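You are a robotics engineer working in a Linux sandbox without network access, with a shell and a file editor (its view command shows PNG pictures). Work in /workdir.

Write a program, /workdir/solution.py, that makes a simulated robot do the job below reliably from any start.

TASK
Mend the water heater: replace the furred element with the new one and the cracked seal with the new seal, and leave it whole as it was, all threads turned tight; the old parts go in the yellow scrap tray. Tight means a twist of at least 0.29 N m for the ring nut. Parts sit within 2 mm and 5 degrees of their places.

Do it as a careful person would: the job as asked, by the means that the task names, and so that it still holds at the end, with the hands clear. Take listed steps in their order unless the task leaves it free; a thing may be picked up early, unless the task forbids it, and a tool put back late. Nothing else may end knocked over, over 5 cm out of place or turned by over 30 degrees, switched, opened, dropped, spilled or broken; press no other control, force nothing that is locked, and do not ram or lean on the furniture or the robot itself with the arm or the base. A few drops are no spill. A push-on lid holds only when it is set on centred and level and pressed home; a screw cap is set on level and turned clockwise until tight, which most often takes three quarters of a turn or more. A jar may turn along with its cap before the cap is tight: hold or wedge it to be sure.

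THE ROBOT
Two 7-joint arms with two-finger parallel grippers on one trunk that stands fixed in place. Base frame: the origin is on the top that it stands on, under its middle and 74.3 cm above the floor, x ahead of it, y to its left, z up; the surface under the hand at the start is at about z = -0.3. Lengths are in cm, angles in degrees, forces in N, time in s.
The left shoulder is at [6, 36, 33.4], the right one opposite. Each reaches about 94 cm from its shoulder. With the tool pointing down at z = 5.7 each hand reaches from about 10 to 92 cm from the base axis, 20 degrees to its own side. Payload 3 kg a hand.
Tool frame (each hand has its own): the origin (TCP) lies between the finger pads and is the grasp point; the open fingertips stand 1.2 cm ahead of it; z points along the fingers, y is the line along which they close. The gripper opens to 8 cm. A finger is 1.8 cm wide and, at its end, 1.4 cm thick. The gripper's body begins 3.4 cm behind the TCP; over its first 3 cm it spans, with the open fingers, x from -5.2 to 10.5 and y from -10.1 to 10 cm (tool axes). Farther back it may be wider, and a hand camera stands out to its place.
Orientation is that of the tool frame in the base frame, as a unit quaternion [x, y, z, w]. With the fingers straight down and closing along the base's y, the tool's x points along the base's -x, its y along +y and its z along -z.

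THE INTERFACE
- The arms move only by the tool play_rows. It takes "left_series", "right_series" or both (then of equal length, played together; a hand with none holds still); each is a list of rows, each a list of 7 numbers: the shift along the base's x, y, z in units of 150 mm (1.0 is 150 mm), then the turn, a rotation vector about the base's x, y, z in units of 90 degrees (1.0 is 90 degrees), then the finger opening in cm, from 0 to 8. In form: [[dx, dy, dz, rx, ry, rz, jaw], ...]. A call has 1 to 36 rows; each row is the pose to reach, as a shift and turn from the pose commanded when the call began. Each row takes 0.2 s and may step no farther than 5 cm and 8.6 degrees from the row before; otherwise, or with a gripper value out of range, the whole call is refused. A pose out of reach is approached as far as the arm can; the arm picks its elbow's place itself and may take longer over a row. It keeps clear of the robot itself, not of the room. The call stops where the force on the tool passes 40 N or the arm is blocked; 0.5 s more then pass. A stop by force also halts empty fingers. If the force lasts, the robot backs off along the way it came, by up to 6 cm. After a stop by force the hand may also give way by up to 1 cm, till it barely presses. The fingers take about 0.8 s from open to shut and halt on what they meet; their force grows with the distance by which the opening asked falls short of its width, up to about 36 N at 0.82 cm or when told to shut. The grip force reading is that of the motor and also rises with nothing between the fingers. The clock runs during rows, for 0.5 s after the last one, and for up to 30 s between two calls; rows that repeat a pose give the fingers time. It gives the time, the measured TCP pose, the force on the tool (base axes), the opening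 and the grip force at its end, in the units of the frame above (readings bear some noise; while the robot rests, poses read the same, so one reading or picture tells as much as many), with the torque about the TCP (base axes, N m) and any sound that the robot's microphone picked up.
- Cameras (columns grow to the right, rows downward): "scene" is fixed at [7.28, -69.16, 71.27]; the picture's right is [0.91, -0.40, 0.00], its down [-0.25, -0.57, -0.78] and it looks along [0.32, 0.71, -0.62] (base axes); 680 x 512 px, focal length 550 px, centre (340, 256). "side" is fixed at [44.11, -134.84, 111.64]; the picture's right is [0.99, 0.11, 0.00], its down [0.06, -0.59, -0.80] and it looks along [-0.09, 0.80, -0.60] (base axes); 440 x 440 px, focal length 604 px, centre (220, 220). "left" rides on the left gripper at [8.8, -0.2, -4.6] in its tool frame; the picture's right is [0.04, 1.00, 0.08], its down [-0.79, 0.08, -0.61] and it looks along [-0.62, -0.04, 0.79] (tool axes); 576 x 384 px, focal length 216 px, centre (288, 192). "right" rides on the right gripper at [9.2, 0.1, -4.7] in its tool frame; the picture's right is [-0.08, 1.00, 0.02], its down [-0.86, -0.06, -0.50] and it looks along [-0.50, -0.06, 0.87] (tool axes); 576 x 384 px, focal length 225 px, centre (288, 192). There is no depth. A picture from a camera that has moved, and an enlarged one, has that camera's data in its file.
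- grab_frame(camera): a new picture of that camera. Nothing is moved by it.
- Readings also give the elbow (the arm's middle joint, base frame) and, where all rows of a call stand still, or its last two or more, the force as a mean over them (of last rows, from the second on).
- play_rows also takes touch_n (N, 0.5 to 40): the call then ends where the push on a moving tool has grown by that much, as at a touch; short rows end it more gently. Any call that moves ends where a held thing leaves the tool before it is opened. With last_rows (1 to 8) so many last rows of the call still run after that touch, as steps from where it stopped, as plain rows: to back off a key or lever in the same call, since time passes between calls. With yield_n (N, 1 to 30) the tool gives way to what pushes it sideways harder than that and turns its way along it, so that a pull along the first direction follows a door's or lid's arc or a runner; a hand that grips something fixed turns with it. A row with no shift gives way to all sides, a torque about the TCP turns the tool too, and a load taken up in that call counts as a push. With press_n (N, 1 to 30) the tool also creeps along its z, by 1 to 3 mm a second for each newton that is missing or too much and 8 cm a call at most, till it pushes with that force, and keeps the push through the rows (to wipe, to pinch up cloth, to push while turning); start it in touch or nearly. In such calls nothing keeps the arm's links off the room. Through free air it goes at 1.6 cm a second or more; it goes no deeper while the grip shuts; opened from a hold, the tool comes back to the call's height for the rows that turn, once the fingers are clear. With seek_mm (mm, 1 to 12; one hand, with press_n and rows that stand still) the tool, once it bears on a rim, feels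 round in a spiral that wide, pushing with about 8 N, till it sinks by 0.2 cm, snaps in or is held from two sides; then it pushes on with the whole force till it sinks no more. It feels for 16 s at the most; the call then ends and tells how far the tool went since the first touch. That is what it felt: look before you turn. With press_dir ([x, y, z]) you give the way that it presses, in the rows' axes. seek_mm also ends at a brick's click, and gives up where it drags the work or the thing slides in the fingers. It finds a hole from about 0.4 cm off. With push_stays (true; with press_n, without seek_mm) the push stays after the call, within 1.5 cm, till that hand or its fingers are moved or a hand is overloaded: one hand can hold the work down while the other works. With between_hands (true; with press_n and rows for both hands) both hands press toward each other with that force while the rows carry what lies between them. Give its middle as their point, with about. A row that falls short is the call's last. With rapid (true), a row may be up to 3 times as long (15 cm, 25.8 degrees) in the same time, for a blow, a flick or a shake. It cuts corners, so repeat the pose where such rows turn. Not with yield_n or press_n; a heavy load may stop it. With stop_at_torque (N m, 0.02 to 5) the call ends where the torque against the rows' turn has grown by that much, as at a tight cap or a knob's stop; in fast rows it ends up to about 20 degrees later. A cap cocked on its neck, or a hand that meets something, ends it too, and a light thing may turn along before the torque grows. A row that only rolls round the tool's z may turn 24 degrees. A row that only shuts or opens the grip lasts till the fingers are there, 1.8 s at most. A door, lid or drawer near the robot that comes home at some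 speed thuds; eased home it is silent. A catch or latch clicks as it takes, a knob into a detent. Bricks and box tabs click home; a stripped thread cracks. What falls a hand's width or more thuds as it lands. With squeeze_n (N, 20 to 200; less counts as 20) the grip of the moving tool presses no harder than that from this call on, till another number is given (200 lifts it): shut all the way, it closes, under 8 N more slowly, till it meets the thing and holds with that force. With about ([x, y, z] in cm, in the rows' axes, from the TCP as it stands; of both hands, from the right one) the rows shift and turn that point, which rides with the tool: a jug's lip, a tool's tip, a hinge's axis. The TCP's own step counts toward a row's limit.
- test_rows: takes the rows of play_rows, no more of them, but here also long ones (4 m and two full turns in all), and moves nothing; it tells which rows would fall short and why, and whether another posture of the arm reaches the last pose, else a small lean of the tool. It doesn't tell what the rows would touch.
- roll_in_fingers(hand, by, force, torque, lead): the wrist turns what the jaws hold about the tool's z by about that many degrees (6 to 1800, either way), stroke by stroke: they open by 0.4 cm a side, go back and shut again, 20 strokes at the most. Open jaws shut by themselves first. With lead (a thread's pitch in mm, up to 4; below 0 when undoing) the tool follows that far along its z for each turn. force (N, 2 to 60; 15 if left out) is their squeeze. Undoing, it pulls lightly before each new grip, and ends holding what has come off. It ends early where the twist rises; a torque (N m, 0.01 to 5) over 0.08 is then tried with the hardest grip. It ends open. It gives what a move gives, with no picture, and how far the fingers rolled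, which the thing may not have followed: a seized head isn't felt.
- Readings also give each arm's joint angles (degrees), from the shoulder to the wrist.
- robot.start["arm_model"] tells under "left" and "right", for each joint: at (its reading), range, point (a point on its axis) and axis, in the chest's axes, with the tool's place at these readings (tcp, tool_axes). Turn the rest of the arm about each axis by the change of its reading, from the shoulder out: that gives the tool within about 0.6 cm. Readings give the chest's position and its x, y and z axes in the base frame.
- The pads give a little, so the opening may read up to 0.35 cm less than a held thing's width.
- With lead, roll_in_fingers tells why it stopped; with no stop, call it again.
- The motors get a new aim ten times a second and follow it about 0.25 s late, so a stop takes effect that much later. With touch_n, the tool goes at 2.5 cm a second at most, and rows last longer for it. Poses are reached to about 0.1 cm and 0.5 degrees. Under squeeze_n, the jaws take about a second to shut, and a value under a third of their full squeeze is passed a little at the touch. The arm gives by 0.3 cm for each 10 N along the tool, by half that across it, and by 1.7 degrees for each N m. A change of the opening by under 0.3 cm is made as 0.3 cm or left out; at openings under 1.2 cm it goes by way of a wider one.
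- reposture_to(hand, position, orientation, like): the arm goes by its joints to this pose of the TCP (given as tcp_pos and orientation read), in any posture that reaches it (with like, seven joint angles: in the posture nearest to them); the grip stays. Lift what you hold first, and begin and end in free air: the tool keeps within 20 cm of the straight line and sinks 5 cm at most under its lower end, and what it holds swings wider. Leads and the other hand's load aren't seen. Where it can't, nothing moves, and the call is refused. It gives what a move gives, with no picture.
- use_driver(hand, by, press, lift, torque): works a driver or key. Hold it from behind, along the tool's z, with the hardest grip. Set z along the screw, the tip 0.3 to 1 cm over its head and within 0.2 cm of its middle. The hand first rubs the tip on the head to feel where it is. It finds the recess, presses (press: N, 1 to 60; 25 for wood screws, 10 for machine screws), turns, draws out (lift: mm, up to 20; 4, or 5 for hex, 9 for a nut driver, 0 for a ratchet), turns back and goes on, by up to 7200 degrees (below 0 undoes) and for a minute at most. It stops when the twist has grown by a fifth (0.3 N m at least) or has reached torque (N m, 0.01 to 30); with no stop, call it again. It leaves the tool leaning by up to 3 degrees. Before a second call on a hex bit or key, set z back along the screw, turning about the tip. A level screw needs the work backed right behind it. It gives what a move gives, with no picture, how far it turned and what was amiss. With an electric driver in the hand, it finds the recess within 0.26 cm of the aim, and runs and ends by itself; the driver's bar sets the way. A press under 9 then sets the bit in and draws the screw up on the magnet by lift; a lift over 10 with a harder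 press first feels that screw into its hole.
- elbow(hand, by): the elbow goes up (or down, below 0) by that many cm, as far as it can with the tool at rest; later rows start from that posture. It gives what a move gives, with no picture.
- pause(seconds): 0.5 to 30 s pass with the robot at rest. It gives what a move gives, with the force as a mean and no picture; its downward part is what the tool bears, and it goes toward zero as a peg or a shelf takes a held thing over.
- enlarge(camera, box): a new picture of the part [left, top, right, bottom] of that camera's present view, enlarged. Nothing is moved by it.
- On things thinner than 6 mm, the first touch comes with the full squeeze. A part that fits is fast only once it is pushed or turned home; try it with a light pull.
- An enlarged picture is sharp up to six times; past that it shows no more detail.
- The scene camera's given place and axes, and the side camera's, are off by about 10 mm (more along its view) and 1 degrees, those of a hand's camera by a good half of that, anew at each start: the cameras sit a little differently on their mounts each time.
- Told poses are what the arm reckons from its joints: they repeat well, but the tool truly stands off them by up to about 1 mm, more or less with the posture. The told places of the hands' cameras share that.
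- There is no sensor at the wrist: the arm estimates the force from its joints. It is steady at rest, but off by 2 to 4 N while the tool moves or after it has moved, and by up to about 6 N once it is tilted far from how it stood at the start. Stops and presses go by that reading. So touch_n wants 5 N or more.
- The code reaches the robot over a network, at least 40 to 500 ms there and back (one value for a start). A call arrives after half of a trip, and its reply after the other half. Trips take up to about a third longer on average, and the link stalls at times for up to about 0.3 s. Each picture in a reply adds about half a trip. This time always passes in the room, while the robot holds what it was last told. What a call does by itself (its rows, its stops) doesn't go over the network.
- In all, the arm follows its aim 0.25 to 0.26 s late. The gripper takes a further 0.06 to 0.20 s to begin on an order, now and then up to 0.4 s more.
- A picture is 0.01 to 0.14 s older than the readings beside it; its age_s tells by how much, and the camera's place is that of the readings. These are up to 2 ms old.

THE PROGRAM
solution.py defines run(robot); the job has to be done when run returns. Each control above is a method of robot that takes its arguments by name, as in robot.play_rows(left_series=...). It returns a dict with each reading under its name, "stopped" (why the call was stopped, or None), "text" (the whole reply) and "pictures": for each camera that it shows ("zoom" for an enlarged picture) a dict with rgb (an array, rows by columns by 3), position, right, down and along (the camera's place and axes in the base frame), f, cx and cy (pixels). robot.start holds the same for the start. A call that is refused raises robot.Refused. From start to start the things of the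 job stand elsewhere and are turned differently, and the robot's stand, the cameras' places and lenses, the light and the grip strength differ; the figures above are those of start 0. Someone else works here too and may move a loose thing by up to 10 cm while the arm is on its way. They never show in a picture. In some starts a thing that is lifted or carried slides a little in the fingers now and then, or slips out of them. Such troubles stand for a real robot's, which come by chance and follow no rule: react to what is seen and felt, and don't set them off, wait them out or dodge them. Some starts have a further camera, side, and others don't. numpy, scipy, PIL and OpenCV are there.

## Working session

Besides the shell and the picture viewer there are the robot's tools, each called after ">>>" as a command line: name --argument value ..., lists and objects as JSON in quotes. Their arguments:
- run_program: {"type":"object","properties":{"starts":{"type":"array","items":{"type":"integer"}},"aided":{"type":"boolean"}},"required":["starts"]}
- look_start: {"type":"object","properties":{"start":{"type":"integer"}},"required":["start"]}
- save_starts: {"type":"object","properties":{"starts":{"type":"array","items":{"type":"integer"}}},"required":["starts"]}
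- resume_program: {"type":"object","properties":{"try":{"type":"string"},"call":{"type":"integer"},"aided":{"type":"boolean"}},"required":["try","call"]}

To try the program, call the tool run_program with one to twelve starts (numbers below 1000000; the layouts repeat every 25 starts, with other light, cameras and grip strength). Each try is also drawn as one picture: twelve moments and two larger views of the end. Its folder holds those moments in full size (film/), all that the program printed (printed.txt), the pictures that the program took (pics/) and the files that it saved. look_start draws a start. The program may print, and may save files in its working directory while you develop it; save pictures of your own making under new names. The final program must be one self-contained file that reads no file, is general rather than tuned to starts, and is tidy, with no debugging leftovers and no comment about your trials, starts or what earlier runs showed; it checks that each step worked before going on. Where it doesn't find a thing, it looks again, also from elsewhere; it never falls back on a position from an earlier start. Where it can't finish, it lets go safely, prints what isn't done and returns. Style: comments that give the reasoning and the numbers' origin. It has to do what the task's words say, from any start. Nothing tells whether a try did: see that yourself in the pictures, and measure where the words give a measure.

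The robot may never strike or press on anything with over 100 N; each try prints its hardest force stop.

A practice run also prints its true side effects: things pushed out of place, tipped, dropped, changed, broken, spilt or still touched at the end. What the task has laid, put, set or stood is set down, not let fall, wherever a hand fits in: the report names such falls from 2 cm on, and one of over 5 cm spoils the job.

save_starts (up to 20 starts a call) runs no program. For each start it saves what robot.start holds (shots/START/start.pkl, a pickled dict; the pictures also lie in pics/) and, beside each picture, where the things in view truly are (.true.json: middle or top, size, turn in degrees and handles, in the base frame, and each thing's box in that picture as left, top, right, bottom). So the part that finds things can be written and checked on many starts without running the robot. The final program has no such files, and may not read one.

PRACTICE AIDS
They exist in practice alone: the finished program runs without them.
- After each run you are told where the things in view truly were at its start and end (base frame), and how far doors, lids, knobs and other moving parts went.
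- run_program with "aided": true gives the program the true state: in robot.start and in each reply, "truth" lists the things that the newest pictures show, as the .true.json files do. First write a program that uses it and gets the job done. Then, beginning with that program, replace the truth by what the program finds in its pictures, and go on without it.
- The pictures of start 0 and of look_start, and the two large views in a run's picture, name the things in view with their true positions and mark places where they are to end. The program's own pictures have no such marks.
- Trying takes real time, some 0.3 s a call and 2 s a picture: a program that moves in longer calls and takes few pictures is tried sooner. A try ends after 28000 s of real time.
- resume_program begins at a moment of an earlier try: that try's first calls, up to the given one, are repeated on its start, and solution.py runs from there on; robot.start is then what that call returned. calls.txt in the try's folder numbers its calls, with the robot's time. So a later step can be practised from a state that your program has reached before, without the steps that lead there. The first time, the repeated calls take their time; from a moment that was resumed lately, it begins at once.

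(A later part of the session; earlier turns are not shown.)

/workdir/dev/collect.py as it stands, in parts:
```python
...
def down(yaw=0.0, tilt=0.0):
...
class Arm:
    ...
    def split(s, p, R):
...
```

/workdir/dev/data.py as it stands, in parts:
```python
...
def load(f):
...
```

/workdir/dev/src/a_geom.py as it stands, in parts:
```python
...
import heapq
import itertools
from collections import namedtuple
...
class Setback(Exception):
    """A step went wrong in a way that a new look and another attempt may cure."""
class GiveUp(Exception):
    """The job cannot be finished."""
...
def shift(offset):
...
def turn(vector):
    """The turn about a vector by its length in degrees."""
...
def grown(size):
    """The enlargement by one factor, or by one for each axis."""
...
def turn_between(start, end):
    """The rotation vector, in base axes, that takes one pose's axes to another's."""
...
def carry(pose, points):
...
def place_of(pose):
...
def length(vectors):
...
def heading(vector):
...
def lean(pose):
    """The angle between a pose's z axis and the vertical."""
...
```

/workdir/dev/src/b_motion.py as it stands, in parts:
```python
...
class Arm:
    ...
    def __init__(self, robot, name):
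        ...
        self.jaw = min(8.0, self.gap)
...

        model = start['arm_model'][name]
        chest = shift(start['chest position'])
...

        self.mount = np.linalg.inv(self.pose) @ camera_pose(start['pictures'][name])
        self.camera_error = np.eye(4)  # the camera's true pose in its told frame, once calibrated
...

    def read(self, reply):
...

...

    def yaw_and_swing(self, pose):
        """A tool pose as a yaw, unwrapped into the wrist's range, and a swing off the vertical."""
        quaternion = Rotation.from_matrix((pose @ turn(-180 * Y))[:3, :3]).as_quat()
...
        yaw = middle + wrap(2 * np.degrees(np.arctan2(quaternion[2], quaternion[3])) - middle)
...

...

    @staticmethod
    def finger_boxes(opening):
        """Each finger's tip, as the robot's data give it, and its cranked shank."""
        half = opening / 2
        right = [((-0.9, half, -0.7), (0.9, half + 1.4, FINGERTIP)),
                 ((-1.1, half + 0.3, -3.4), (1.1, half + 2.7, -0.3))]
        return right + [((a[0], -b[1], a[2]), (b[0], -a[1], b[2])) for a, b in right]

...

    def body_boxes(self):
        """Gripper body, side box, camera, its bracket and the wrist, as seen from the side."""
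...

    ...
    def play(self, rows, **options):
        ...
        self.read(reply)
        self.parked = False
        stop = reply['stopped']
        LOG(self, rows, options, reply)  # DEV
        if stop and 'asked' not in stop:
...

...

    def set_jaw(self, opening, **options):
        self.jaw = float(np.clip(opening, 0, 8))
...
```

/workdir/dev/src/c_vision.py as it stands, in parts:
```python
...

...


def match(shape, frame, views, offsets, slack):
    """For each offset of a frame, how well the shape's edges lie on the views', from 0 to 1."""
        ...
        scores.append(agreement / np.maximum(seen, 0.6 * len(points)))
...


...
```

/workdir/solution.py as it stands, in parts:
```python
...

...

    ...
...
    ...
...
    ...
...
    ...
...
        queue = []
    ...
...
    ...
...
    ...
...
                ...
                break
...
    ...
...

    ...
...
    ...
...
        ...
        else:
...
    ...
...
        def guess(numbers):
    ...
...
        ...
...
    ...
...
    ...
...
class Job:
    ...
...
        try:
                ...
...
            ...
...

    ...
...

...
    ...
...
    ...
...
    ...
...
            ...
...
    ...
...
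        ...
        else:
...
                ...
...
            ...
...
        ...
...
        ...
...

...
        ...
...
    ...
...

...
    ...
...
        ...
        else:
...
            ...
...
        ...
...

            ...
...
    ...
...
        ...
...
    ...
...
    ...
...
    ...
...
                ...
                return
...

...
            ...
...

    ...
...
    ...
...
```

View /tmp/m.png

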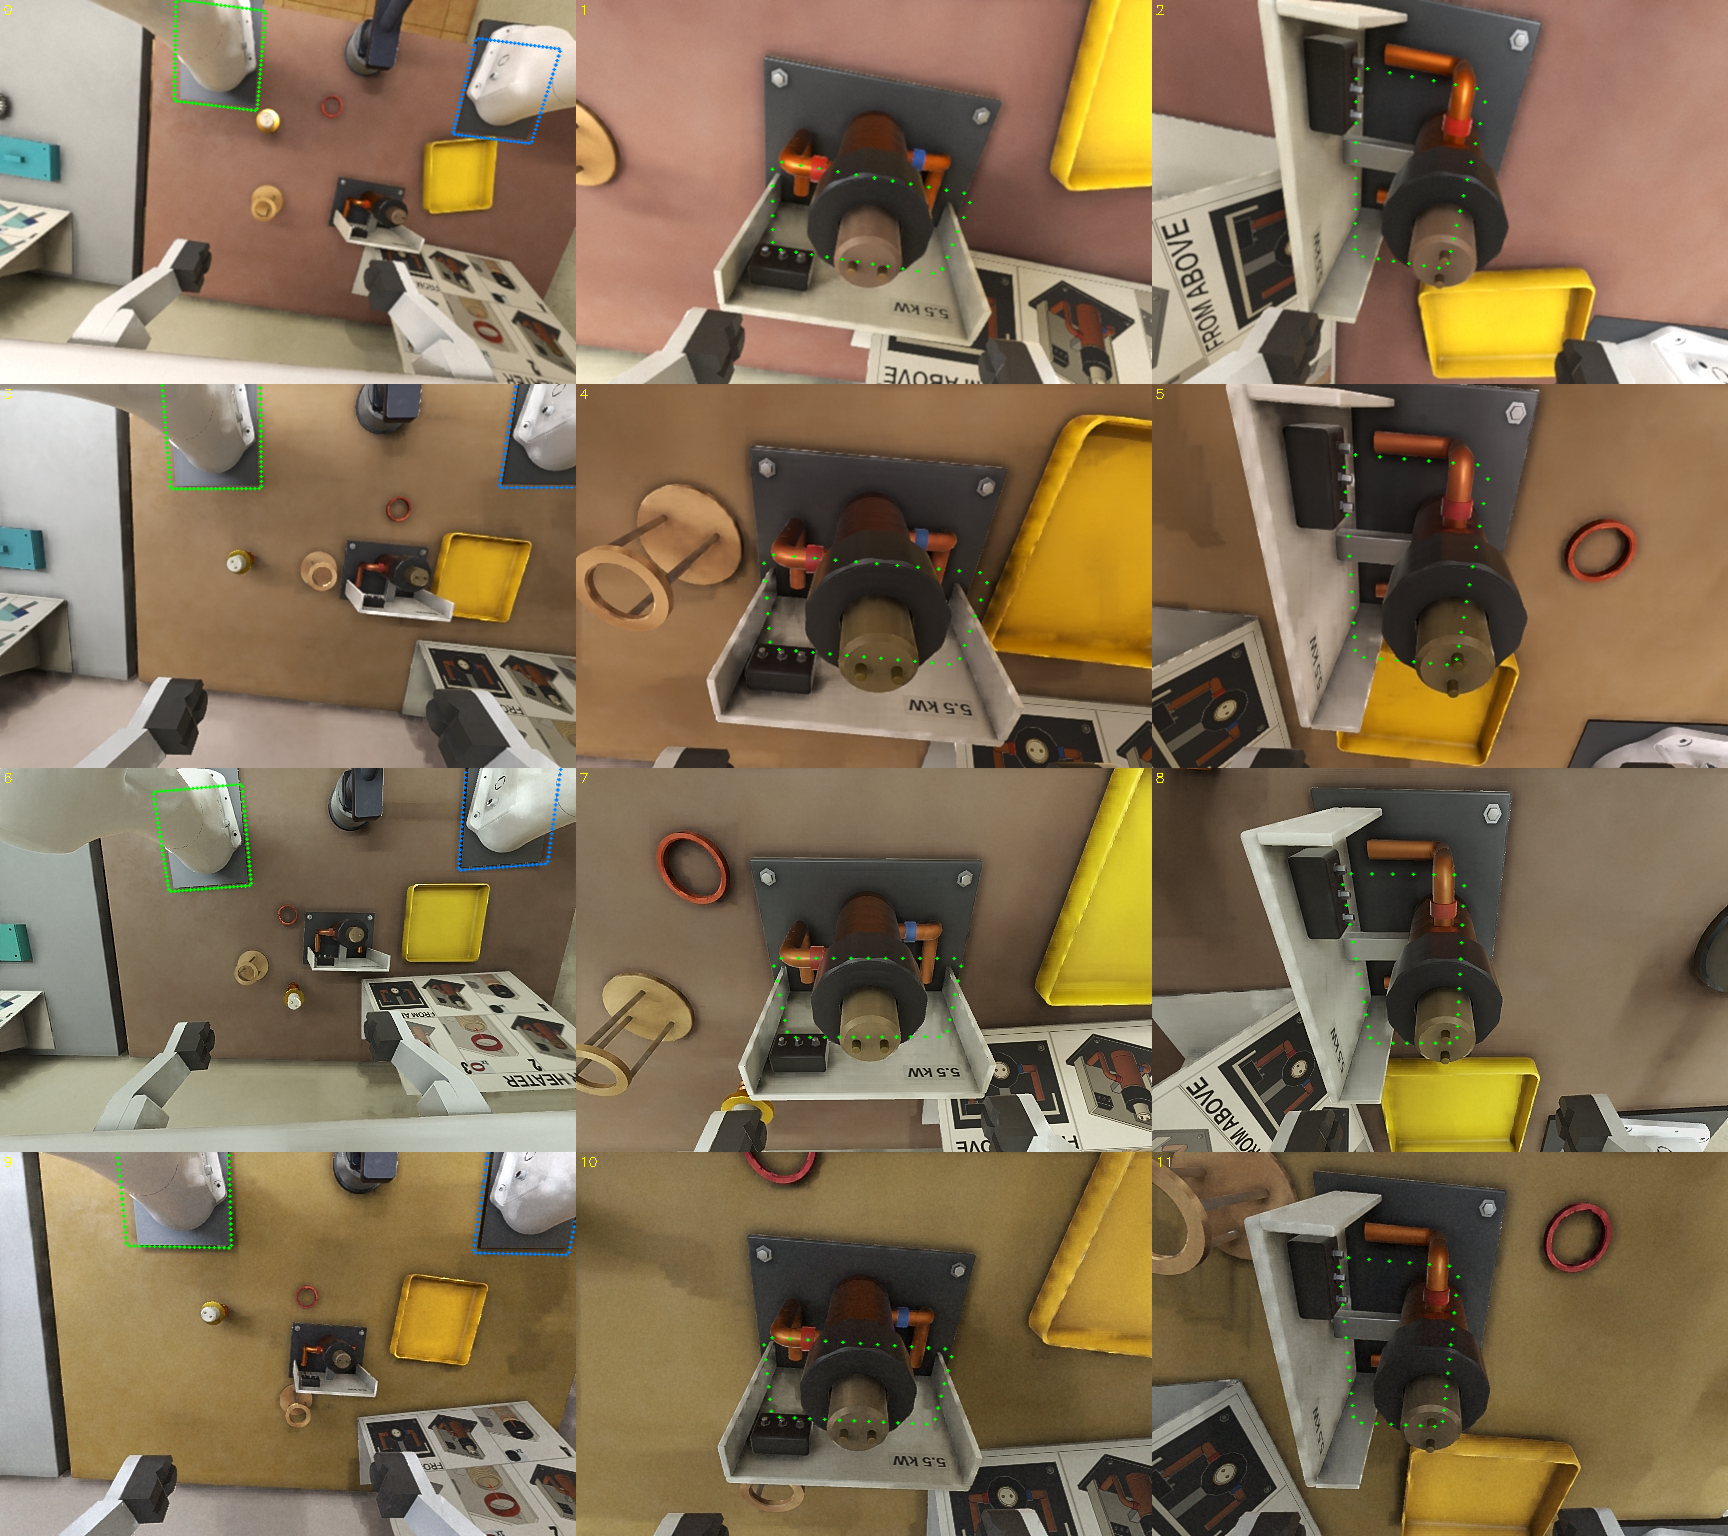

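```bash
cd /workdir && sed -i 's/Solid.box((-1.0, -5.5, 0), (5.0, 5.5, 9.5)),  /Solid.box((-0.8, -6.8, 0), (5.0, 6.8, 9.0)),  /' dev/src/d_things.py && cat > dev/src/f_pilot.py <<'E'


# ----------------------------------------------------------------------------
# Getting about. One arm works at a time, with the other raised out of its way.
# ----------------------------------------------------------------------------

# A way to grip a part or to set it down: the poses that the tool and the part then have.
Choice = namedtuple('Choice', 'cost arm tool place label')


class Pilot:
    """Chooses where a hand can work without touching anything, and takes it there."""

    def __init__(self, robot, bench):
        self.bench = bench
        self.arms = [Arm(robot, 'right'), Arm(robot, 'left')]
        self.arm = self.arms[0]
        self.load, self.in_hand = None, None  # the part that the hand holds, and its pose in the tool frame

    def use(self, arm):
        """Makes an arm the working one. The other points ahead, above the working wrist's highest reach."""
        for other in self.arms:
            if other is not arm and not other.parked:
                other.rise(max(0, 42 - other.pose[2, 3]), pace=4)
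                other.move(pointing_down(other.shoulder + (40, 0, 50), tilt=-70), pace=4)
                other.parked = True
        self.arm = arm

    def obstacles(self, arm):
        """The bench, all on it, and the shoulders: the working one swings about, the idle one lies across."""
        shoulders = [(Solid.drum(13, -12, 12) if other is arm else Solid.box((-7, -12.5, -12), (7, 12.5, 27)))
                     .at(shift(other.shoulder)) for other in self.arms]
        return [Solid([Z], [self.bench.level])] + self.bench.solids(without=self.load) + shoulders

    def crowding(self, part, choice, forearm, solids):
        """What it costs to work so near to things; infinite where the hand would touch one."""
        arm, tool = choice.arm, choice.tool
        middle = carry(choice.place, part.middle * Z)
        fingers = carry(tool, arm.finger_points(part.OPENING))
        groups = [carry(tool, arm.body_points), fingers, fingers + 0.7 * Z, forearm,
                  np.linspace(place_of(tool @ arm.mount) + CLOSE * Z, middle + Z, 30),
                  np.r_[np.linspace(middle - 15 * Z, middle + 15 * Z, 120),
                        np.linspace(place_of(choice.place), 2 * middle - place_of(choice.place), 40)]]
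        distances = np.array([solid.distance(np.concatenate(groups)) for solid in solids])
        starts = np.cumsum([0] + [len(group) for group in groups[:-1]])
        body, tips, flanks, links, sight, core = np.minimum.reduceat(distances, starts, axis=1).T
        # The part and what it rests on are measured to a millimetre, the rest only to about half a centimetre.
        apart = core > 0
        if min(body.min(), tips.min()) < 0.1 or body[apart].min() < 0.6 or links.min() < 6:
            return np.inf
        return (3 * max(0, 3 - body[apart].min()) ** 2 + 20 * max(0, 0.9 - flanks[apart].min()) ** 2
                + 15 * (sight[apart].min() < 0))

    def rank(self, part, choices):
        """Yields the choices that are in reach and clear, the best first."""
        queue = []
        for arm in self.arms:
            own = [choice for choice in choices if choice.arm is arm]
            if not own:
                continue
            solids = self.obstacles(arm)
            for choice, joints, points, spare in zip(own, *arm.postures([choice.tool for choice in own])):
                roll = abs(joints[6] - arm.joint_ranges[6].mean())
                if spare > 2 and roll < 135:  # the controller's own choice of elbow takes up to 30 degrees of roll
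                    strain = 0.5 * max(0, 20 - spare) + roll / 100 + 3 * (arm is not self.arm)
                    forearm = np.linspace(points[3], points[5], 6)
                    queue.append((choice.cost + strain, len(queue), choice, (forearm, solids)))
        heapq.heapify(queue)
        while queue:  # clearances take time, so they are worked out only for choices that come to the top
            cost, order, choice, unchecked = heapq.heappop(queue)
            if unchecked:
                heapq.heappush(queue, (cost + self.crowding(part, choice, *unchecked), order, choice, None))
            elif cost < np.inf:
                yield choice._replace(cost=cost)

    def placings(self, part, arm, in_hand, places):
        """Yields the ways for an arm that holds a part so to set it on one of the places, the best first."""
        grip = np.linalg.inv(in_hand)
        choices = [Choice(cost, arm, place @ grip, place, None) for cost, place in places]
        return self.rank(part, [choice for choice in choices if lean(choice.tool) > 105])

    def pickings(self, part, places):
        """Yields the ways to grip a part from which the same hand can set it on one of the places."""
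        choices = [Choice(cost, arm, tool, part.pose, label) for cost, label, tool in part.grasps() for arm in self.arms]
        leads_there = {}
        for choice in self.rank(part, choices):
            key = choice.arm, choice.label
            if key not in leads_there:
                in_hand = np.linalg.inv(choice.tool) @ part.pose
                leads_there[key] = any(self.placings(part, choice.arm, in_hand, places))
            if leads_there[key]:
                yield choice

    def route(self, goal):
        """Poses that lead straight up, across at the lowest height that clears everything, and straight down."""
        arm = self.arm
        if length((goal - arm.pose)[:2, 3]) < 2 and length(turn_between(arm.pose, goal)) < 10:
            return arm.path(arm.pose, goal, 2.5)
        solids = self.obstacles(arm)
        points = np.r_[arm.body_points, arm.finger_points(arm.jaw)]
        if self.load:
            points = np.r_[points, carry(self.in_hand, self.load.hull)]
        hang = max(pose[2, 3] - carry(pose, points)[:, 2].min() for pose in (arm.pose, goal))
        routes = []
        # From the height of a standing element, which someone may have moved into the way, to over the leaflet.
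        for height in self.bench.level + hang + np.arange(14.5, 36, 3):
            first, last = (shift(max(0, height - pose[2, 3]) * Z) @ pose for pose in (arm.pose, goal))
            across = arm.path(first, last, 2.5 if self.load else 4)
            swept = np.concatenate([carry(pose, points) for pose in across[::2]])
            room = min(2.0, *(solid.distance(swept).min() for solid in solids))
            routes.append((room - height / 100, arm.path(arm.pose, first, 2.5) + across + arm.path(last, goal, 2.5)))
            if room == 2.0:
                break
        if room < 2: DBG('   route room', round(room, 1))  # DEV
        return max(routes, key=lambda route: route[0])[1]

    def travel(self, goal):
        self.arm.follow(self.route(goal))

    def hover_over(self, tool, height):
        """Goes to a height over a tool pose, if the robot agrees that it can get there and down."""
        above = shift(height * Z) @ tool
        route = self.route(above)
        possible = self.arm.can_follow(route + self.arm.path(above, tool, 3))
        if possible:
            self.arm.follow(route)
        return possible


# ----------------------------------------------------------------------------
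# Finding things
# ----------------------------------------------------------------------------

# Places of the right hand's camera, and yaws of its tool, from which it overlooks all that the arms
# reach; the left hand's are their mirror images. Between them the first four see every side of the
# heater and of the leaflet. The rest serve for looking again from elsewhere.
STATIONS = [((26, -16, 55), 0), ((26, 12, 55), 0), ((41, 14, 58), 180), ((54, -10, 52), 180),
            ((44, -30, 46), 120), ((40, 0, 46), 90), ((38, 18, 46), 30), ((22, 0, 42), 0)]


class Scout:
    """Finds things with the working hand's camera, and keeps what is known of the bench up to date."""

    def __init__(self, pilot, bench):
        self.pilot, self.bench = pilot, bench

    def overlook(self, place, yaw):
        """A whole picture from a station. The camera looks 15 degrees off the vertical, away from the fingers."""
        arm = self.pilot.arm
        side = -np.sign(arm.shoulder[1])
        tool = pointing_down((0, 0, 0), side * yaw, lean(arm.mount) - 15)
        self.pilot.travel(shift(np.multiply(place, (1, side, 1)) - place_of(tool @ arm.mount)) @ tool)
        return look(arm)

    def explore(self):
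        """The first look round. The heater comes first, since it serves to calibrate the camera."""
        bench, views = self.bench, []
        self.pilot.use(self.pilot.arm)
        self.pilot.arm.rise(max(0, 42 - self.pilot.arm.pose[2, 3]))  # nothing is known yet, so keep well above it all
        for station in STATIONS:
            views.append(self.overlook(*station))
            if len(views) >= 4 and self.find_heater(views[-4:]):
                break
        else:
            raise GiveUp('the heater is nowhere to be seen')
        for thing in (bench.leaflet, bench.wall):
            self.find(thing, views)
        self.calibrate()
        self.survey(bench.loose_things(), views)

    def find_heater(self, views):
        heater, arm = self.bench.heater, self.pilot.arm
        poses, reach = next(self.bench.haunts(heater))
        fits = [self.fit_heater(pose, views, 1.5) for pose in sweep(heater.shape, poses, views, reach, heater.step)[:10]]
        sighting, camera_error = max(fits, key=lambda each: each[0].shares.mean())
        DBG('  heater', np.round([each[0].shares.mean() for each in fits], 2))  # DEV
        if sighting.shares.mean() > SEEN:
            heater.accept(sighting)
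            arm.camera_error, self.bench.level = camera_error, heater.pose[2, 3]
        return heater.found

    def fit_heater(self, pose, views, reach):
        """Fits the heater's pose and size, and how the camera truly sits: about 0.5 cm and 0.5 degrees off."""
        def guess(numbers):
            camera_error = self.pilot.arm.camera_error @ shift(numbers[7:10]) @ turn(numbers[10:])
            return nudged(pose, numbers), self.bench.heater.size * (1 + numbers[6]), camera_error

        def to_cameras(numbers):
            better, size, camera_error = guess(numbers)
            return np.linalg.inv([view.told @ camera_error for view in views]) @ better @ grown(size)

        spreads = (1, 1, 0.6, 0, 0, 5, 0.04, 0.4, 0.4, 0.7, 0.5, 0.5, 0.5)
        numbers, shares = fit(self.bench.heater_shape(), views, to_cameras, spreads, np.geomspace(reach, 0.1, 12))
        better, size, camera_error = guess(numbers)
        return Sighting(better, size, shares), camera_error

    def calibrate(self):
        """Looks at the heater from all round. It is bolted down, so the views agree on it only once
        the camera's seat is known. They come nearer as its place grows surer."""
        bench, arm, views = self.bench, self.pilot.arm, []
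        for yaw, tilt, height in ((70, 10, 20), (-10, 25, 12), (120, 0, 7), (40, 0, 12), (-60, 0, 6),
                                  (-100, 20, 20), (-130, -10, 9)):
            neck = carry(bench.heater.frame, SEAL_SEAT * Z)
            self.pilot.travel(pointing_down(neck + height * Z, arm.middle_yaw(neck) + np.sign(arm.easy_yaw) * yaw, tilt))
            views.append(look(arm, bench.heater_shape(), bench.heater.frame))
            if len(views) > 1:
                sighting, arm.camera_error = self.fit_heater(bench.heater.pose, views, 1.2)
                bench.heater.accept(sighting)
        if sighting.shares.mean() < SEEN:
            raise Setback('the views of the heater do not agree')
        arm.calibrated, bench.level = True, bench.heater.pose[2, 3]
        if not bench.parts:
            bench.stock()
            bench.old_element.find_pins(views)

    def survey(self, things, views=(), enough=4):
        """Goes round the stations till each thing has been seen where it was or, once there are
        enough views to search, found anew."""
        views = list(views)
        missing = list(things)
        for station in [None] * bool(views) + STATIONS[len(views) if len(views) >= 4 else 0:]:
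            if station:
                views.append(self.overlook(*station))
            missing = [thing for thing in missing if not (thing.found and thing.shows_in(views[-1]))]
            DBG('  survey', len(views), [thing.name for thing in missing])  # DEV
            if len(views) >= enough:
                for thing in missing:
                    thing.found = False
                missing = [thing for thing in missing if not self.find(thing, views[-4:])]
            if not missing:
                return

    def find(self, thing, views):
        """Searches the views for a thing, away from all that is already found."""
        for poses, reach in self.bench.haunts(thing):
            taken = self.bench.solids(without=thing) if reach > 2 else []
            frames = sweep(thing.shape, [pose @ grown(thing.size) for pose in poses], views, reach, thing.step, taken)
            sightings = [thing.measure(frame @ grown(1 / thing.size), views, 2.5 * thing.step) for frame in frames[:8]]
            sightings.sort(key=lambda sighting: -mostly(sighting.shares))
            DBG('  find', thing.name, reach, [(round(mostly(s.shares), 2), np.round(place_of(s.pose)).tolist()) for s in sightings[:3]])  # DEV
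            for sighting in sightings[:2]:
                share = mostly(sighting.shares)
                if thing.SMALL and share > LIKELY:
                    close = look(self.pilot.arm, thing.shape, sighting.pose @ grown(sighting.size))
                    sighting = thing.measure(sighting.pose, views + [close], 0.6)
                    share = sighting.shares[-1]
                    DBG('    zoom', round(share, 2))  # DEV
                if share > SEEN:
                    thing.accept(sighting)
                    return True
        return False
E
cat > dev/src/g_job.py <<'E'


# ----------------------------------------------------------------------------
# The job
# ----------------------------------------------------------------------------

HOVER, CLOSE = 9.0, 3.5  # heights over a grip from which the part is measured: the two views lie 15 degrees apart
ATTEMPTS = 8             # for each step; turning a part upright takes up to three of them
STROKE = 220             # of the wrist's 330 degrees; the rest is left to the elbow's drift
PITCH, THREAD = 0.3, 1.1  # the neck's thread: the distance between its turns, and its length
TIGHT = 0.45             # N m: the 0.29 asked for, and half as much again for the reading's noise


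class Job:
    def __init__(self, robot):
        self.robot = robot
        self.bench = Bench()
        self.pilot = Pilot(robot, self.bench)
        self.scout = Scout(self.pilot, self.bench)
        self.pin_yaw = 0.0  # how the old element's pins stood in the heater

    @property
    def arm(self):
        return self.pilot.arm

    def run(self):
        bench = self.bench
        steps = [('find the heater and the parts', self.look_round),
                 ('take the ring nut off', lambda: self.transfer(bench.nut, self.bench_places)),
                 ('put the furred element in the tray', lambda: self.transfer(bench.old_element, self.tray_places)),
                 ('put the cracked seal in the tray', lambda: self.transfer(bench.old_seal, self.tray_places)),
                 ('fit the new seal', lambda: self.transfer(bench.new_seal, self.heater_places)),
                 ('fit the new element', lambda: self.transfer(bench.new_element, self.heater_places)),
                 ('screw the ring nut on tight', lambda: self.transfer(bench.nut, self.heater_places))]
        try:
            while steps:
                self.persist(*steps[0])
                steps.pop(0)
            print('The heater is mended, and the old parts are in the tray.')
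        except GiveUp as reason:
            print(f'Stopped: {reason}. Not done: ' + '; '.join(name for name, _ in steps) + '.')
        self.withdraw()

    def persist(self, name, attempt):
        """Repeats an attempt at a step till it says that the step is done."""
        for _ in range(ATTEMPTS):
            DBG('==', name)  # DEV
            try:
                if attempt():
                    return
            except (Setback, self.robot.Refused) as setback:
                print(f'Trying again to {name}: {setback}.')
                self.recover()
        raise GiveUp(f'no attempt to {name} worked')

    def look_round(self):
        self.scout.explore()
        self.pin_yaw = turn_between(self.bench.heater.pose, self.bench.old_element.pose)[2]
        for thing in (self.bench.tray, self.bench.new_seal, self.bench.new_element):
            self.require(thing)  # better not to open the heater than to leave it open
        return True

    @staticmethod
    def require(thing):
        if not thing.found:
            raise GiveUp(f'the {thing.name} is nowhere to be seen')

    def transfer(self, part, places):
        """Takes a part to one of its places or, where no single grip leads there, to a place on the
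        bench from which the next attempt stands a better chance. Returns whether it has arrived."""
        goals = [places, self.bench_places, self.turning_places]
        if not self.pilot.load:
            self.scout.survey(self.bench.loose_things())
            self.require(part)
            self.pick(part, goals)
        return self.put(part, goals) == places

    # -- where parts go: rows of cost and pose ---------------------------------

    def bench_places(self, part):
        tips = [tip for tip in part.STAGES if tip < 45]
        return self.bench.free_places(part, tips, [arm.shoulder for arm in self.pilot.arms])

    def turning_places(self, part):
        tips = [tip for tip in part.STAGES if tip > 45]
        return self.bench.free_places(part, tips, [arm.shoulder for arm in self.pilot.arms])

    def tray_places(self, part):
        """An element stands taller than the gripper clears, so it has to leave room to put the seal in after it."""
        bench = self.bench
        self.require(bench.tray)
        places = [place for tip in part.STAGES for place in bench.tray_places(part, tip)]
        if bench.old_seal not in bench.stack or part is bench.old_seal:
            return places
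        height, aside = bench.old_seal.grips()[-1]
        in_hand = np.linalg.inv(pointing_down(height * Z) @ shift(aside * Y))
        ways = self.pilot.placings(bench.old_seal, self.arm, in_hand, bench.tray_places(bench.old_seal, 0))
        hands = [carry(way.tool, self.arm.body_points[::3])[:, :2] for way in itertools.islice(ways, 150)]
        if not hands:
            return places
        room = functools.cache(lambda x, y: length(np.array(hands) - (x, y)).min(axis=1).max())
        return [(cost + 5 * max(0, 5 - room(*pose[:2, 3].round(1))) ** 2, pose) for cost, pose in places]

    def heater_places(self, part):
        """The nut starts on top of its thread. The element's pins are to stand as the old ones did."""
        seat = shift(THREAD * part.scale * Z * isinstance(part, Nut)) @ self.bench.seat(part)
        held_element = isinstance(self.pilot.load, Element)  # its pins are found only as it is picked up
        return [(0, seat @ turn((self.pin_yaw + yaw) * Z)) for yaw in range(0, 360, 180 if held_element else 20)]

    # -- picking up and setting down ---------------------------------------------

    def approach(self, choices, height):
        """Takes a hand to a height over the best choice that it can reach. Returns that choice, if any."""
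        best = list(itertools.islice(choices, 20))
        for choice in sorted(best, key=lambda each: each.arm is not best[0].arm):
            self.pilot.use(choice.arm)
            if not choice.arm.calibrated:
                self.scout.calibrate()
            if self.pilot.hover_over(choice.tool, height):
                DBG('  go', choice.arm.name, np.round(place_of(choice.tool), 1), [np.round(v) for v in choice.arm.yaw_and_swing(choice.tool)], 'cost %.1f' % choice.cost, choice.label)  # DEV
                return choice
        return None

    def pick(self, part, goals):
        for places in goals:
            choice = self.approach(self.pilot.pickings(part, places(part)), HOVER)
            if choice:
                break
        else:
            raise GiveUp(f'no hand can get at the {part.name}')
        arm, grip, views = self.arm, np.linalg.inv(choice.place) @ choice.tool, []
        arm.set_jaw(part.OPENING)
        for height in (HOVER, CLOSE):
            arm.move(shift(height * Z) @ part.pose @ grip, pace=2)
            views.append(look(arm, part.shape, part.frame))
            if not part.locate(views):
                self.lose(part)
                raise Setback(f'the {part.name} is not where it was')
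            if length(place_of(part.pose @ grip - choice.tool)) > 1 or length(turn_between(choice.place, part.pose)) > 8:
                raise Setback(f'the {part.name} lies otherwise than the grip was chosen for')
        if isinstance(part, Element) and lean(part.pose) < 10:
            tool = part.pose @ grip
            part.find_pins(views)
            grip = np.linalg.inv(part.pose) @ tool

        on_heater = length((part.pose - self.bench.seat(part))[:2, 3]) < 1
        if on_heater and isinstance(part, Nut):
            self.unscrew(part)
        else:
            tool = part.pose @ grip
            if self.lower(tool, 0.5) > 0.3:
                raise Setback(f'the fingers met something on the way down to the {part.name}')
            self.shut_on(part)
        self.pilot.load, self.pilot.in_hand = part, np.linalg.inv(arm.pose) @ part.pose
        if part in self.bench.stack:
            self.bench.stack.remove(part)
        # A part that snags is let be rather than dragged: none of them weighs a quarter of this pull.
        if arm.rise(2 + part.SLEEVE * part.scale * on_heater, pace=0.5, touch_n=25):
            raise Setback(f'the {part.name} does not come free')
        self.check_load()

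    def shut_on(self, part):
        self.arm.set_jaw(0)
        if not part.fills(self.arm.gap):
            raise Setback(f'the fingers shut to {self.arm.gap} cm, which is not the {part.name}')

    def check_load(self):
        """Measures how the part now lies in the fingers. It may have slid, or swung about their closing line."""
        pilot, arm, part = self.pilot, self.arm, self.pilot.load
        part.pose = arm.pose @ pilot.in_hand
        swings = [arm.pose @ turn(angle * Y) @ pilot.in_hand for angle in range(-48, 49, 8)]
        if not part.locate([look(arm, part.shape, part.frame)], swings):
            raise Setback(f'the {part.name} is not to be seen in the fingers')
        DBG('   in hand', np.round(place_of(np.linalg.inv(arm.pose) @ part.pose - pilot.in_hand), 2), np.round(turn_between(pilot.in_hand, np.linalg.inv(arm.pose) @ part.pose), 1))  # DEV
        pilot.in_hand = np.linalg.inv(arm.pose) @ part.pose

    def lower(self, tool, pace, beyond=0.0, slack=0.3):
        """Goes down to a tool pose, or beyond it, till something bears the hand. Returns the height left.

        The force reading jumps when the arm sets off, so a touch more than slack
        above the pose counts only when it comes again at the same height."""
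        arm, last = self.arm, np.inf
        while True:
            touched = arm.move(shift(-beyond * Z) @ tool, pace, touch_n=TOUCH_N)
            left = arm.pose[2, 3] - tool[2, 3]
            DBG('   lower', touched, round(left, 2))  # DEV
            if not touched or left < slack or left > last - 0.2:
                return left
            last = left
            arm.move(shift((left + 0.5) * Z) @ tool)

    def put(self, part, goals):
        """Sets the held part on the first kind of place that can be reached, and returns that kind."""
        pilot, arm, bench = self.pilot, self.arm, self.bench
        for places in goals:
            depth = part.SLEEVE * part.scale if places == self.heater_places else 0
            choice = self.approach(pilot.placings(part, arm, pilot.in_hand, places(part)), max(depth + 3, HOVER))
            if choice:
                break
        else:
            raise GiveUp(f'there is no place to set the {part.name} down')
        if places == self.tray_places:
            before = bench.tray.pose
            self.scout.survey([bench.tray], [look(arm)], enough=1)
            if not bench.tray.found or length(place_of(bench.tray.pose - before)) > 1:
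                raise Setback('the tray has been moved')
        for height in (depth + 3, depth + 0.7):
            arm.move(shift(height * Z) @ choice.place @ np.linalg.inv(pilot.in_hand), pace=1.5)
            self.check_load()
        tool = choice.place @ np.linalg.inv(pilot.in_hand)
        if length(place_of(tool - choice.tool)) > 1 or length(turn_between(choice.tool, tool)) > 8:
            raise Setback(f'the {part.name} has slid in the fingers')
        arm.move(shift((depth + 0.6) * Z) @ tool)
        if depth > 1 and self.lower(shift(0.6 * Z) @ tool, 0.3) > 0.3 or self.lower(tool, 0.12, beyond=0.8) > 0.35:
            raise Setback(f'the {part.name} caught on something on the way down')

        pilot.load, part.pose = None, choice.place
        if places == self.heater_places and isinstance(part, Nut):
            self.screw_down(part)
        self.let_go(part)
        view = look(arm, part.shape, part.frame)
        if not part.locate([view]):
            self.lose(part)
            raise Setback(f'the {part.name} did not stay where it was put')
        if places == self.heater_places:
            self.check_seat(part, view)
        return places

    def let_go(self, part):
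        self.arm.set_jaw(part.OPENING)
        self.arm.rise(5, pace=1)

    def lose(self, part):
        part.found = False
        if part in self.bench.stack:
            self.bench.stack.remove(part)

    def check_seat(self, part, view):
        """The task allows 2 mm and 5 degrees. Seal and element may ride a little higher till the nut draws them down."""
        if isinstance(part, Element):
            part.find_pins([view])
        seat = self.bench.seat(part) @ turn(self.pin_yaw * Z)
        neck = (SEAL_SEAT - part.SEAT) * part.scale * Z
        offset = carry(part.pose, neck) - carry(seat, neck)
        twist = wrap(turn_between(seat, part.pose)[2], 180) * isinstance(part, Element)
        DBG('  seat', part.name, np.round(offset, 2), 'lean %.1f twist %.1f' % (lean(part.pose), twist))  # DEV
        if (length(offset[:2]) > 0.2 or abs(offset[2]) > (0.2 if isinstance(part, Nut) else 0.35)
                or lean(part.pose) > 6 or abs(twist) > 3):
            raise Setback(f'the {part.name} does not sit right')
        self.bench.stack.append(part)

    # -- the ring nut ------------------------------------------------------------

    def regrip(self, nut, yaw):
        """Takes a new grip on the nut, turned by yaw from the middle of the wrist's range.
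        The fingers open only just enough, since they sweep all round the neck."""
        place = np.r_[self.bench.heater.pose[:2, 3], nut.pose[2, 3] + nut.grips()[0][0]]
        tool = pointing_down(place, self.arm.middle_yaw(place) + yaw)
        self.arm.set_jaw(nut.WIDTH * nut.scale + 1.1)
        self.arm.move(shift((self.arm.pose[2, 3] - place[2]) * Z) @ tool)
        self.arm.move(tool, pace=1)
        self.shut_on(nut)

    def twist(self, nut, angle, pace, **options):
        """Turns the gripped nut along its thread. Returns whether a torque that was asked for stopped it."""
        before = self.arm.yaw_and_swing(self.arm.pose)[0]
        stopped = self.arm.roll(angle, pace, PITCH, **options)
        rise = nut.pose[2, 3] - self.bench.seat(nut)[2, 3] + PITCH * (self.arm.yaw_and_swing(self.arm.pose)[0] - before) / 360
        nut.pose = shift(np.clip(rise, 0, THREAD * nut.scale) * Z) @ self.bench.seat(nut)
        return stopped

    def unscrew(self, nut):
        """Turns the nut anticlockwise, stroke by stroke, till it follows a light pull. Ends holding it."""
        for _ in range(2 * int(THREAD / PITCH * 360 / STROKE + 1)):  # twice what the thread takes
            self.regrip(nut, -STROKE / 2)
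            self.twist(nut, STROKE, 12)
            if not self.arm.rise(0.8, pace=0.1, touch_n=8):
                nut.pose = shift(0.8 * Z) @ nut.pose
                return
        raise Setback('the ring nut does not come off')

    def screw_down(self, nut):
        """Turns the nut clockwise till it has stopped the hand three times running. A fast stroke
        is also stopped by the jolt of setting off, so only slow turns from a new grip prove it tight."""
        arm, refusals, yaw = self.arm, 0, -STROKE / 2
        for _ in range(40):
            if yaw < 20 - STROKE / 2:
                yaw = STROKE / 2
            self.regrip(nut, yaw)
            if refusals:
                stopped = self.twist(nut, -15, 1.5, stop_at_torque=TIGHT)
            else:
                stopped = self.twist(nut, -STROKE / 2 - yaw, 7, stop_at_torque=0.35)
            refusals = refusals + 1 if stopped else 0
            if refusals == 3:
                return
            yaw = arm.yaw_and_swing(arm.pose)[0] - arm.middle_yaw(place_of(arm.pose))
        raise Setback('the ring nut does not come tight')

    # -- when something has gone wrong ---------------------------------------------

    def recover(self):
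        """Gets the hand clear after a setback, and notes a part that it has lost."""
        pilot, arm = self.pilot, self.arm
        arm.read(self.robot.pause(seconds=2))  # what has fallen comes to rest
        if pilot.load and arm.gap < 0.5 * pilot.load.WIDTH:
            pilot.load.pose = arm.pose @ pilot.in_hand
            self.lose(pilot.load)
            pilot.load = None
        with contextlib.suppress(Setback):  # the next attempt starts from wherever the hand has got to
            if not pilot.load:
                arm.set_jaw(max(arm.jaw, arm.gap + 1))
            arm.rise(np.clip(self.bench.level + 25 - arm.pose[2, 3], 0, 10), pace=1)

    def withdraw(self):
        """Sets down by touch whatever is still held, and lifts the hand clear."""
        pilot, arm, part = self.pilot, self.arm, self.pilot.load
        with contextlib.suppress(Setback):
            if part:
                places = self.bench_places(part) + self.turning_places(part)
                self.approach(pilot.placings(part, arm, pilot.in_hand, places), HOVER)
                self.lower(shift((self.bench.level - arm.pose[2, 3]) * Z) @ arm.pose, 0.3)
                self.let_go(part)
            arm.rise(max(0, self.bench.level + 35 - arm.pose[2, 3]))


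def run(robot):
    Job(robot).run()
E
python3 - <<'E'
p='/workdir/dev/src/a_geom.py'; s=open(p).read()
s=s.replace('import heapq\n','import contextlib\nimport functools\nimport heapq\n'); open(p,'w').write(s)
p='/workdir/dev/src/c_vision.py'; s=open(p).read()
s=s.replace("    return np.sort(scores, axis=0)[len(views) // 3:].mean(axis=0)  # one view in three may be blocked\n","    return mostly(scores)\n")
s=s.replace("def match(",'''def mostly(scores):
    """The mean of the views' scores, leaving out one view in three, which may be blocked."""
    return np.sort(scores, axis=0)[len(scores) // 3:].mean(axis=0)


def match(''',1); open(p,'w').write(s)
p='/workdir/dev/src/b_motion.py'; s=open(p).read()
s=s.replace("        self.parked = False\n\n        model","        self.parked = self.calibrated = False\n\n        model")
s=s.replace("once calibrated\n","once calibrated\n        self.body_points = np.concatenate([box_points(*box) for box in self.body_boxes()])\n")
s=s.replace('''    def yaw_and_swing(self, pose):''','''    def middle_yaw(self, place):
        """The yaw of a tool that points down at a place, at the middle of the wrist's range."""
        return heading(place - self.shoulder) + self.easy_yaw

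    def yaw_and_swing(self, pose):''')
s=s.replace("middle = heading(place_of(pose) - self.shoulder) + self.easy_yaw","middle = self.middle_yaw(place_of(pose))")
s=s.replace('''    def body_boxes(self):''','''    @staticmethod
    @functools.cache
    def finger_points(opening):
        return np.concatenate([box_points(*box, spacing=0.8) for box in Arm.finger_boxes(opening)])

    def body_boxes(self):''')
s=s[:s.index('    def straighten')]+s[s.index('    def set_jaw'):]
open(p,'w').write(s)
E
cat > dev/src/dev_head.py <<'E'
import pickle, sys, time, traceback
DATA = []; TRUTH = {}; STATE = {'t': 0, 'all': False}
def DBG(*a): print('[%.0f %.0f]' % (STATE['t'], time.process_time()), *a)
def LOG(arm, rows, options, reply):
    odd = [l for l in reply['text'].split('\n') if 'reach' in l or 'sound' in l or 'heard' in l]
    if options or odd or reply['stopped'] or STATE['all']:
        DBG('     ', arm.name[0], reply[arm.name + '_tcp_pos'], 'F', reply[arm.name + '_force'], 'T', arm.twist, 'gap', arm.gap, reply[arm.name + '_finger_force'], np.round(arm.joints).astype(int), list(options.values()), (reply['stopped'] or '').split('): ')[-1][:22], odd or '', np.round(np.array(rows[-1][:3]) * 15, 2) if STATE['all'] else '')
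def SNAP(view, picture):
    if 'on' not in STATE: return
    small = {k: v for k, v in picture.items() if k != 'rgb'}; small['jpg'] = cv2.imencode('.jpg', np.asarray(picture['rgb'])[:, :, ::-1], [cv2.IMWRITE_JPEG_QUALITY, 97])[1]
    DATA.append(dict(tag='t%.0f' % STATE['t'], hand=view.arm.name, pic=small, tool=view.arm.pose.copy(), gap=view.arm.gap, T=dict(TRUTH), E=view.arm.camera_error.copy(), fits=[]))
def CHECK(thing, sighting, note=''):
    if 'on' not in STATE: return
    if DATA: DATA[-1]['fits'].append((thing.name, sighting.pose @ grown(sighting.size)))
    t = TRUTH.get({'heater': 'home', 'scrap tray': 'yellow scrap tray'}.get(thing.name, thing.name)); err = ''
    if t:
        c = carry(sighting.pose, np.array([9.8 * sighting.size[0], 0, 0]) if thing.name == 'leaflet' else (11.8 * sighting.size[0] if thing.name == 'heater' else thing.middle) * Z)
        err = 'ERR %s tilt %s dyaw %.1f' % (np.round(c - t.get('centre', t.get('top')), 2), t.get('tilt'), wrap(heading(sighting.pose[:3, 0]) - t['yaw'] - 90, 180))
    DBG('  saw#%d' % (len(DATA) - 1), thing.name, note, np.round(place_of(sighting.pose), 2), 'lean %.1f yaw %.1f' % (lean(sighting.pose), heading(sighting.pose[:3, 0])), 's %.3f' % sighting.size[0], np.round(sighting.shares, 2), err)
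class Spy:
    def __init__(s, robot):
        s.robot, s.start, s.Refused = robot, robot.start, robot.Refused; s.note(robot.start)
    def note(s, r):
        STATE['t'] = r.get('time', STATE['t'])
        for t in r.get('truth') or []:
            if 'centre' in t or 'top' in t and 'tray' in t['name']: TRUTH[t['name']] = t
            if t['name'] == 'ring nut' and 'centre' in t: TRUTH.setdefault('home', t)
        return r
    def __getattr__(s, name): return lambda **kw: s.note(getattr(s.robot, name)(**kw))
E
cat > dev/src/dev_tail.py <<'E'


def run(robot):
    out = sys.stdout; sys.stdout = open('log.txt', 'w', buffering=1); STATE['on'] = 1; np.set_printoptions(suppress=True, linewidth=250, legacy='1.25')
    try: job = Job(Spy(robot)); PATCH(job); job.run()
    except Exception: print('CRASH', traceback.format_exc()); print('CRASH', traceback.format_exc()[-600:], file=out)
    finally: DBG('end'); pickle.dump(DATA, open('data.pkl', 'wb')); sys.stdout.close(); sys.stdout = out
    for l in open('log.txt'):
        if l.startswith(('Trying', 'Stopped', 'The heater')) or l.endswith('] end\n'): print(l.strip()[:150])
E
cat > dev/build.py <<'E'
"""build.py [final | patchfile]"""
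import sys, re, subprocess
src = lambda n: open(f'/workdir/dev/src/{n}.py').read()
body = ''.join(src(n) for n in ('b_motion', 'c_vision', 'd_things', 'e_bench', 'f_pilot', 'g_job'))
if sys.argv[1:2] == ['final']:
    text = ''.join(l for l in (src('a_geom') + body).splitlines(True) if not l.rstrip().endswith('# DEV'))
else:
    text = src('a_geom') + src('dev_head') + body + '\ndef PATCH(job): pass\n' + ''.join(open(f).read() for f in sys.argv[1:]) + src('dev_tail')
open('/workdir/solution.py', 'w').write(text)
subprocess.run([sys.executable, '-B', '-c', 'import solution'], cwd='/workdir'); print(len(text.splitlines()), 'lines')
E
echo "STATE['all'] = True" > /tmp/all.py; python3 dev/build.py /tmp/all.py; python3 -c "import numpy,sys; print(numpy.__version__, sys.version)"; python3 -m pyflakes solution.py 2>&1 | head
```

```text
1510 lines
2.3.5 3.13.15 (main, Aug  5 2026, 12:25:43) [GCC 15.3.0]
python3.13: No module named pyflakes
```

```bash
cd /workdir; wc -l dev/src/*.py solution.py; grep -c "^def mostly" solution.py; grep -c "def middle_yaw" solution.py; grep -n "^import\|^from" solution.py
```

```text
   127 dev/src/a_geom.py
   198 dev/src/b_motion.py
   263 dev/src/c_vision.py
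    61 dev/src/d_things.py
    29 dev/src/dev_head.py
     9 dev/src/dev_tail.py
   241 dev/src/e_bench.py
   251 dev/src/f_pilot.py
   328 dev/src/g_job.py
   222 dev/src/stub_job.py
     1 dev/src/stub_known.py
  1510 solution.py
  3240 total
1
1
1:import contextlib
2:import functools
3:import heapq
4:import itertools
5:from collections import namedtuple
7:import cv2
8:import numpy as np
9:from scipy.spatial.transform import Rotation
128:import pickle, sys, time, traceback
```

>>> run_program --starts '[104,0]' --aided true

```text
start 104: the program ran to its end; ended at 289 s after 132 calls; force stops 0; side effects: none; picture: runs/028_start104/film.png
truly, at the start (base frame, cm): new seal middle [20.8, 4.9, 0.2], turned -166.0 degrees; new element middle [32.0, -28.8, 6.0], turned -151.0 degrees; ring nut middle [33.2, 2.8, 12.2], turned -95.0 degrees; furred element middle [33.2, 2.8, 10.6], turned -95.0 degrees; yellow scrap tray top [35.7, 22.7, 0.1], turned -96.0 degrees; leaflet middle [63.7, 34.0, 14.1], turned -95.0 degrees; yellow scrap tray middle [35.7, 22.7, 1.2], turned -96.0 degrees
truly, at the end (base frame, cm): new seal middle [20.8, 4.9, 0.2], turned -166.0 degrees; new element middle [32.0, -28.8, 6.0], turned -151.0 degrees; ring nut middle [55.0, -0.4, 1.4], turned 12.0 degrees; furred element middle [31.8, 25.3, 6.4], turned -77.0 degrees; cracked seal middle [33.2, 2.8, 12.3], turned -95.0 degrees; yellow scrap tray top [35.7, 22.7, 0.1], turned -96.0 degrees
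Stopped: no hand can get at the cracked seal. Not done: put the cracked seal in the tray; fit the new seal; fit the new element; screw the ring nut on
[289 58] end

start 0: the program ran to its end; ended at 296 s after 133 calls; force stops 0; side effects: none; picture: runs/028_start0/film.png
truly, at the start (base frame, cm): new seal middle [21.3, -27.7, 0.1], turned -154.0 degrees; new element middle [24.3, -16.7, 5.7], turned 133.0 degrees; ring nut middle [34.1, 2.6, 11.6], turned -91.0 degrees; furred element middle [34.1, 2.6, 10.1], turned -91.0 degrees; yellow scrap tray top [28.9, 22.1, 0.1], turned -80.0 degrees; leaflet middle [57.1, 29.4, 13.2], turned -84.0 degrees; element stand middle [44.1, -21.7, 4.2], turned -4.0 degrees
truly, at the end (base frame, cm): new seal middle [21.3, -27.7, 0.1], turned -154.0 degrees; new element middle [24.3, -16.7, 5.7], turned 133.0 degrees; ring nut middle [55.1, -3.5, 1.3], turned 10.0 degrees; furred element middle [24.0, 21.0, 6.0], turned -79.0 degrees; cracked seal middle [34.1, 2.6, 11.6], turned -91.0 degrees; yellow scrap tray top [28.9, 22.1, 0.1], turned -80.0 degrees
Stopped: no hand can get at the cracked seal. Not done: put the cracked seal in the tray; fit the new seal; fit the new element; screw the ring nut on
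[296 55] end
```

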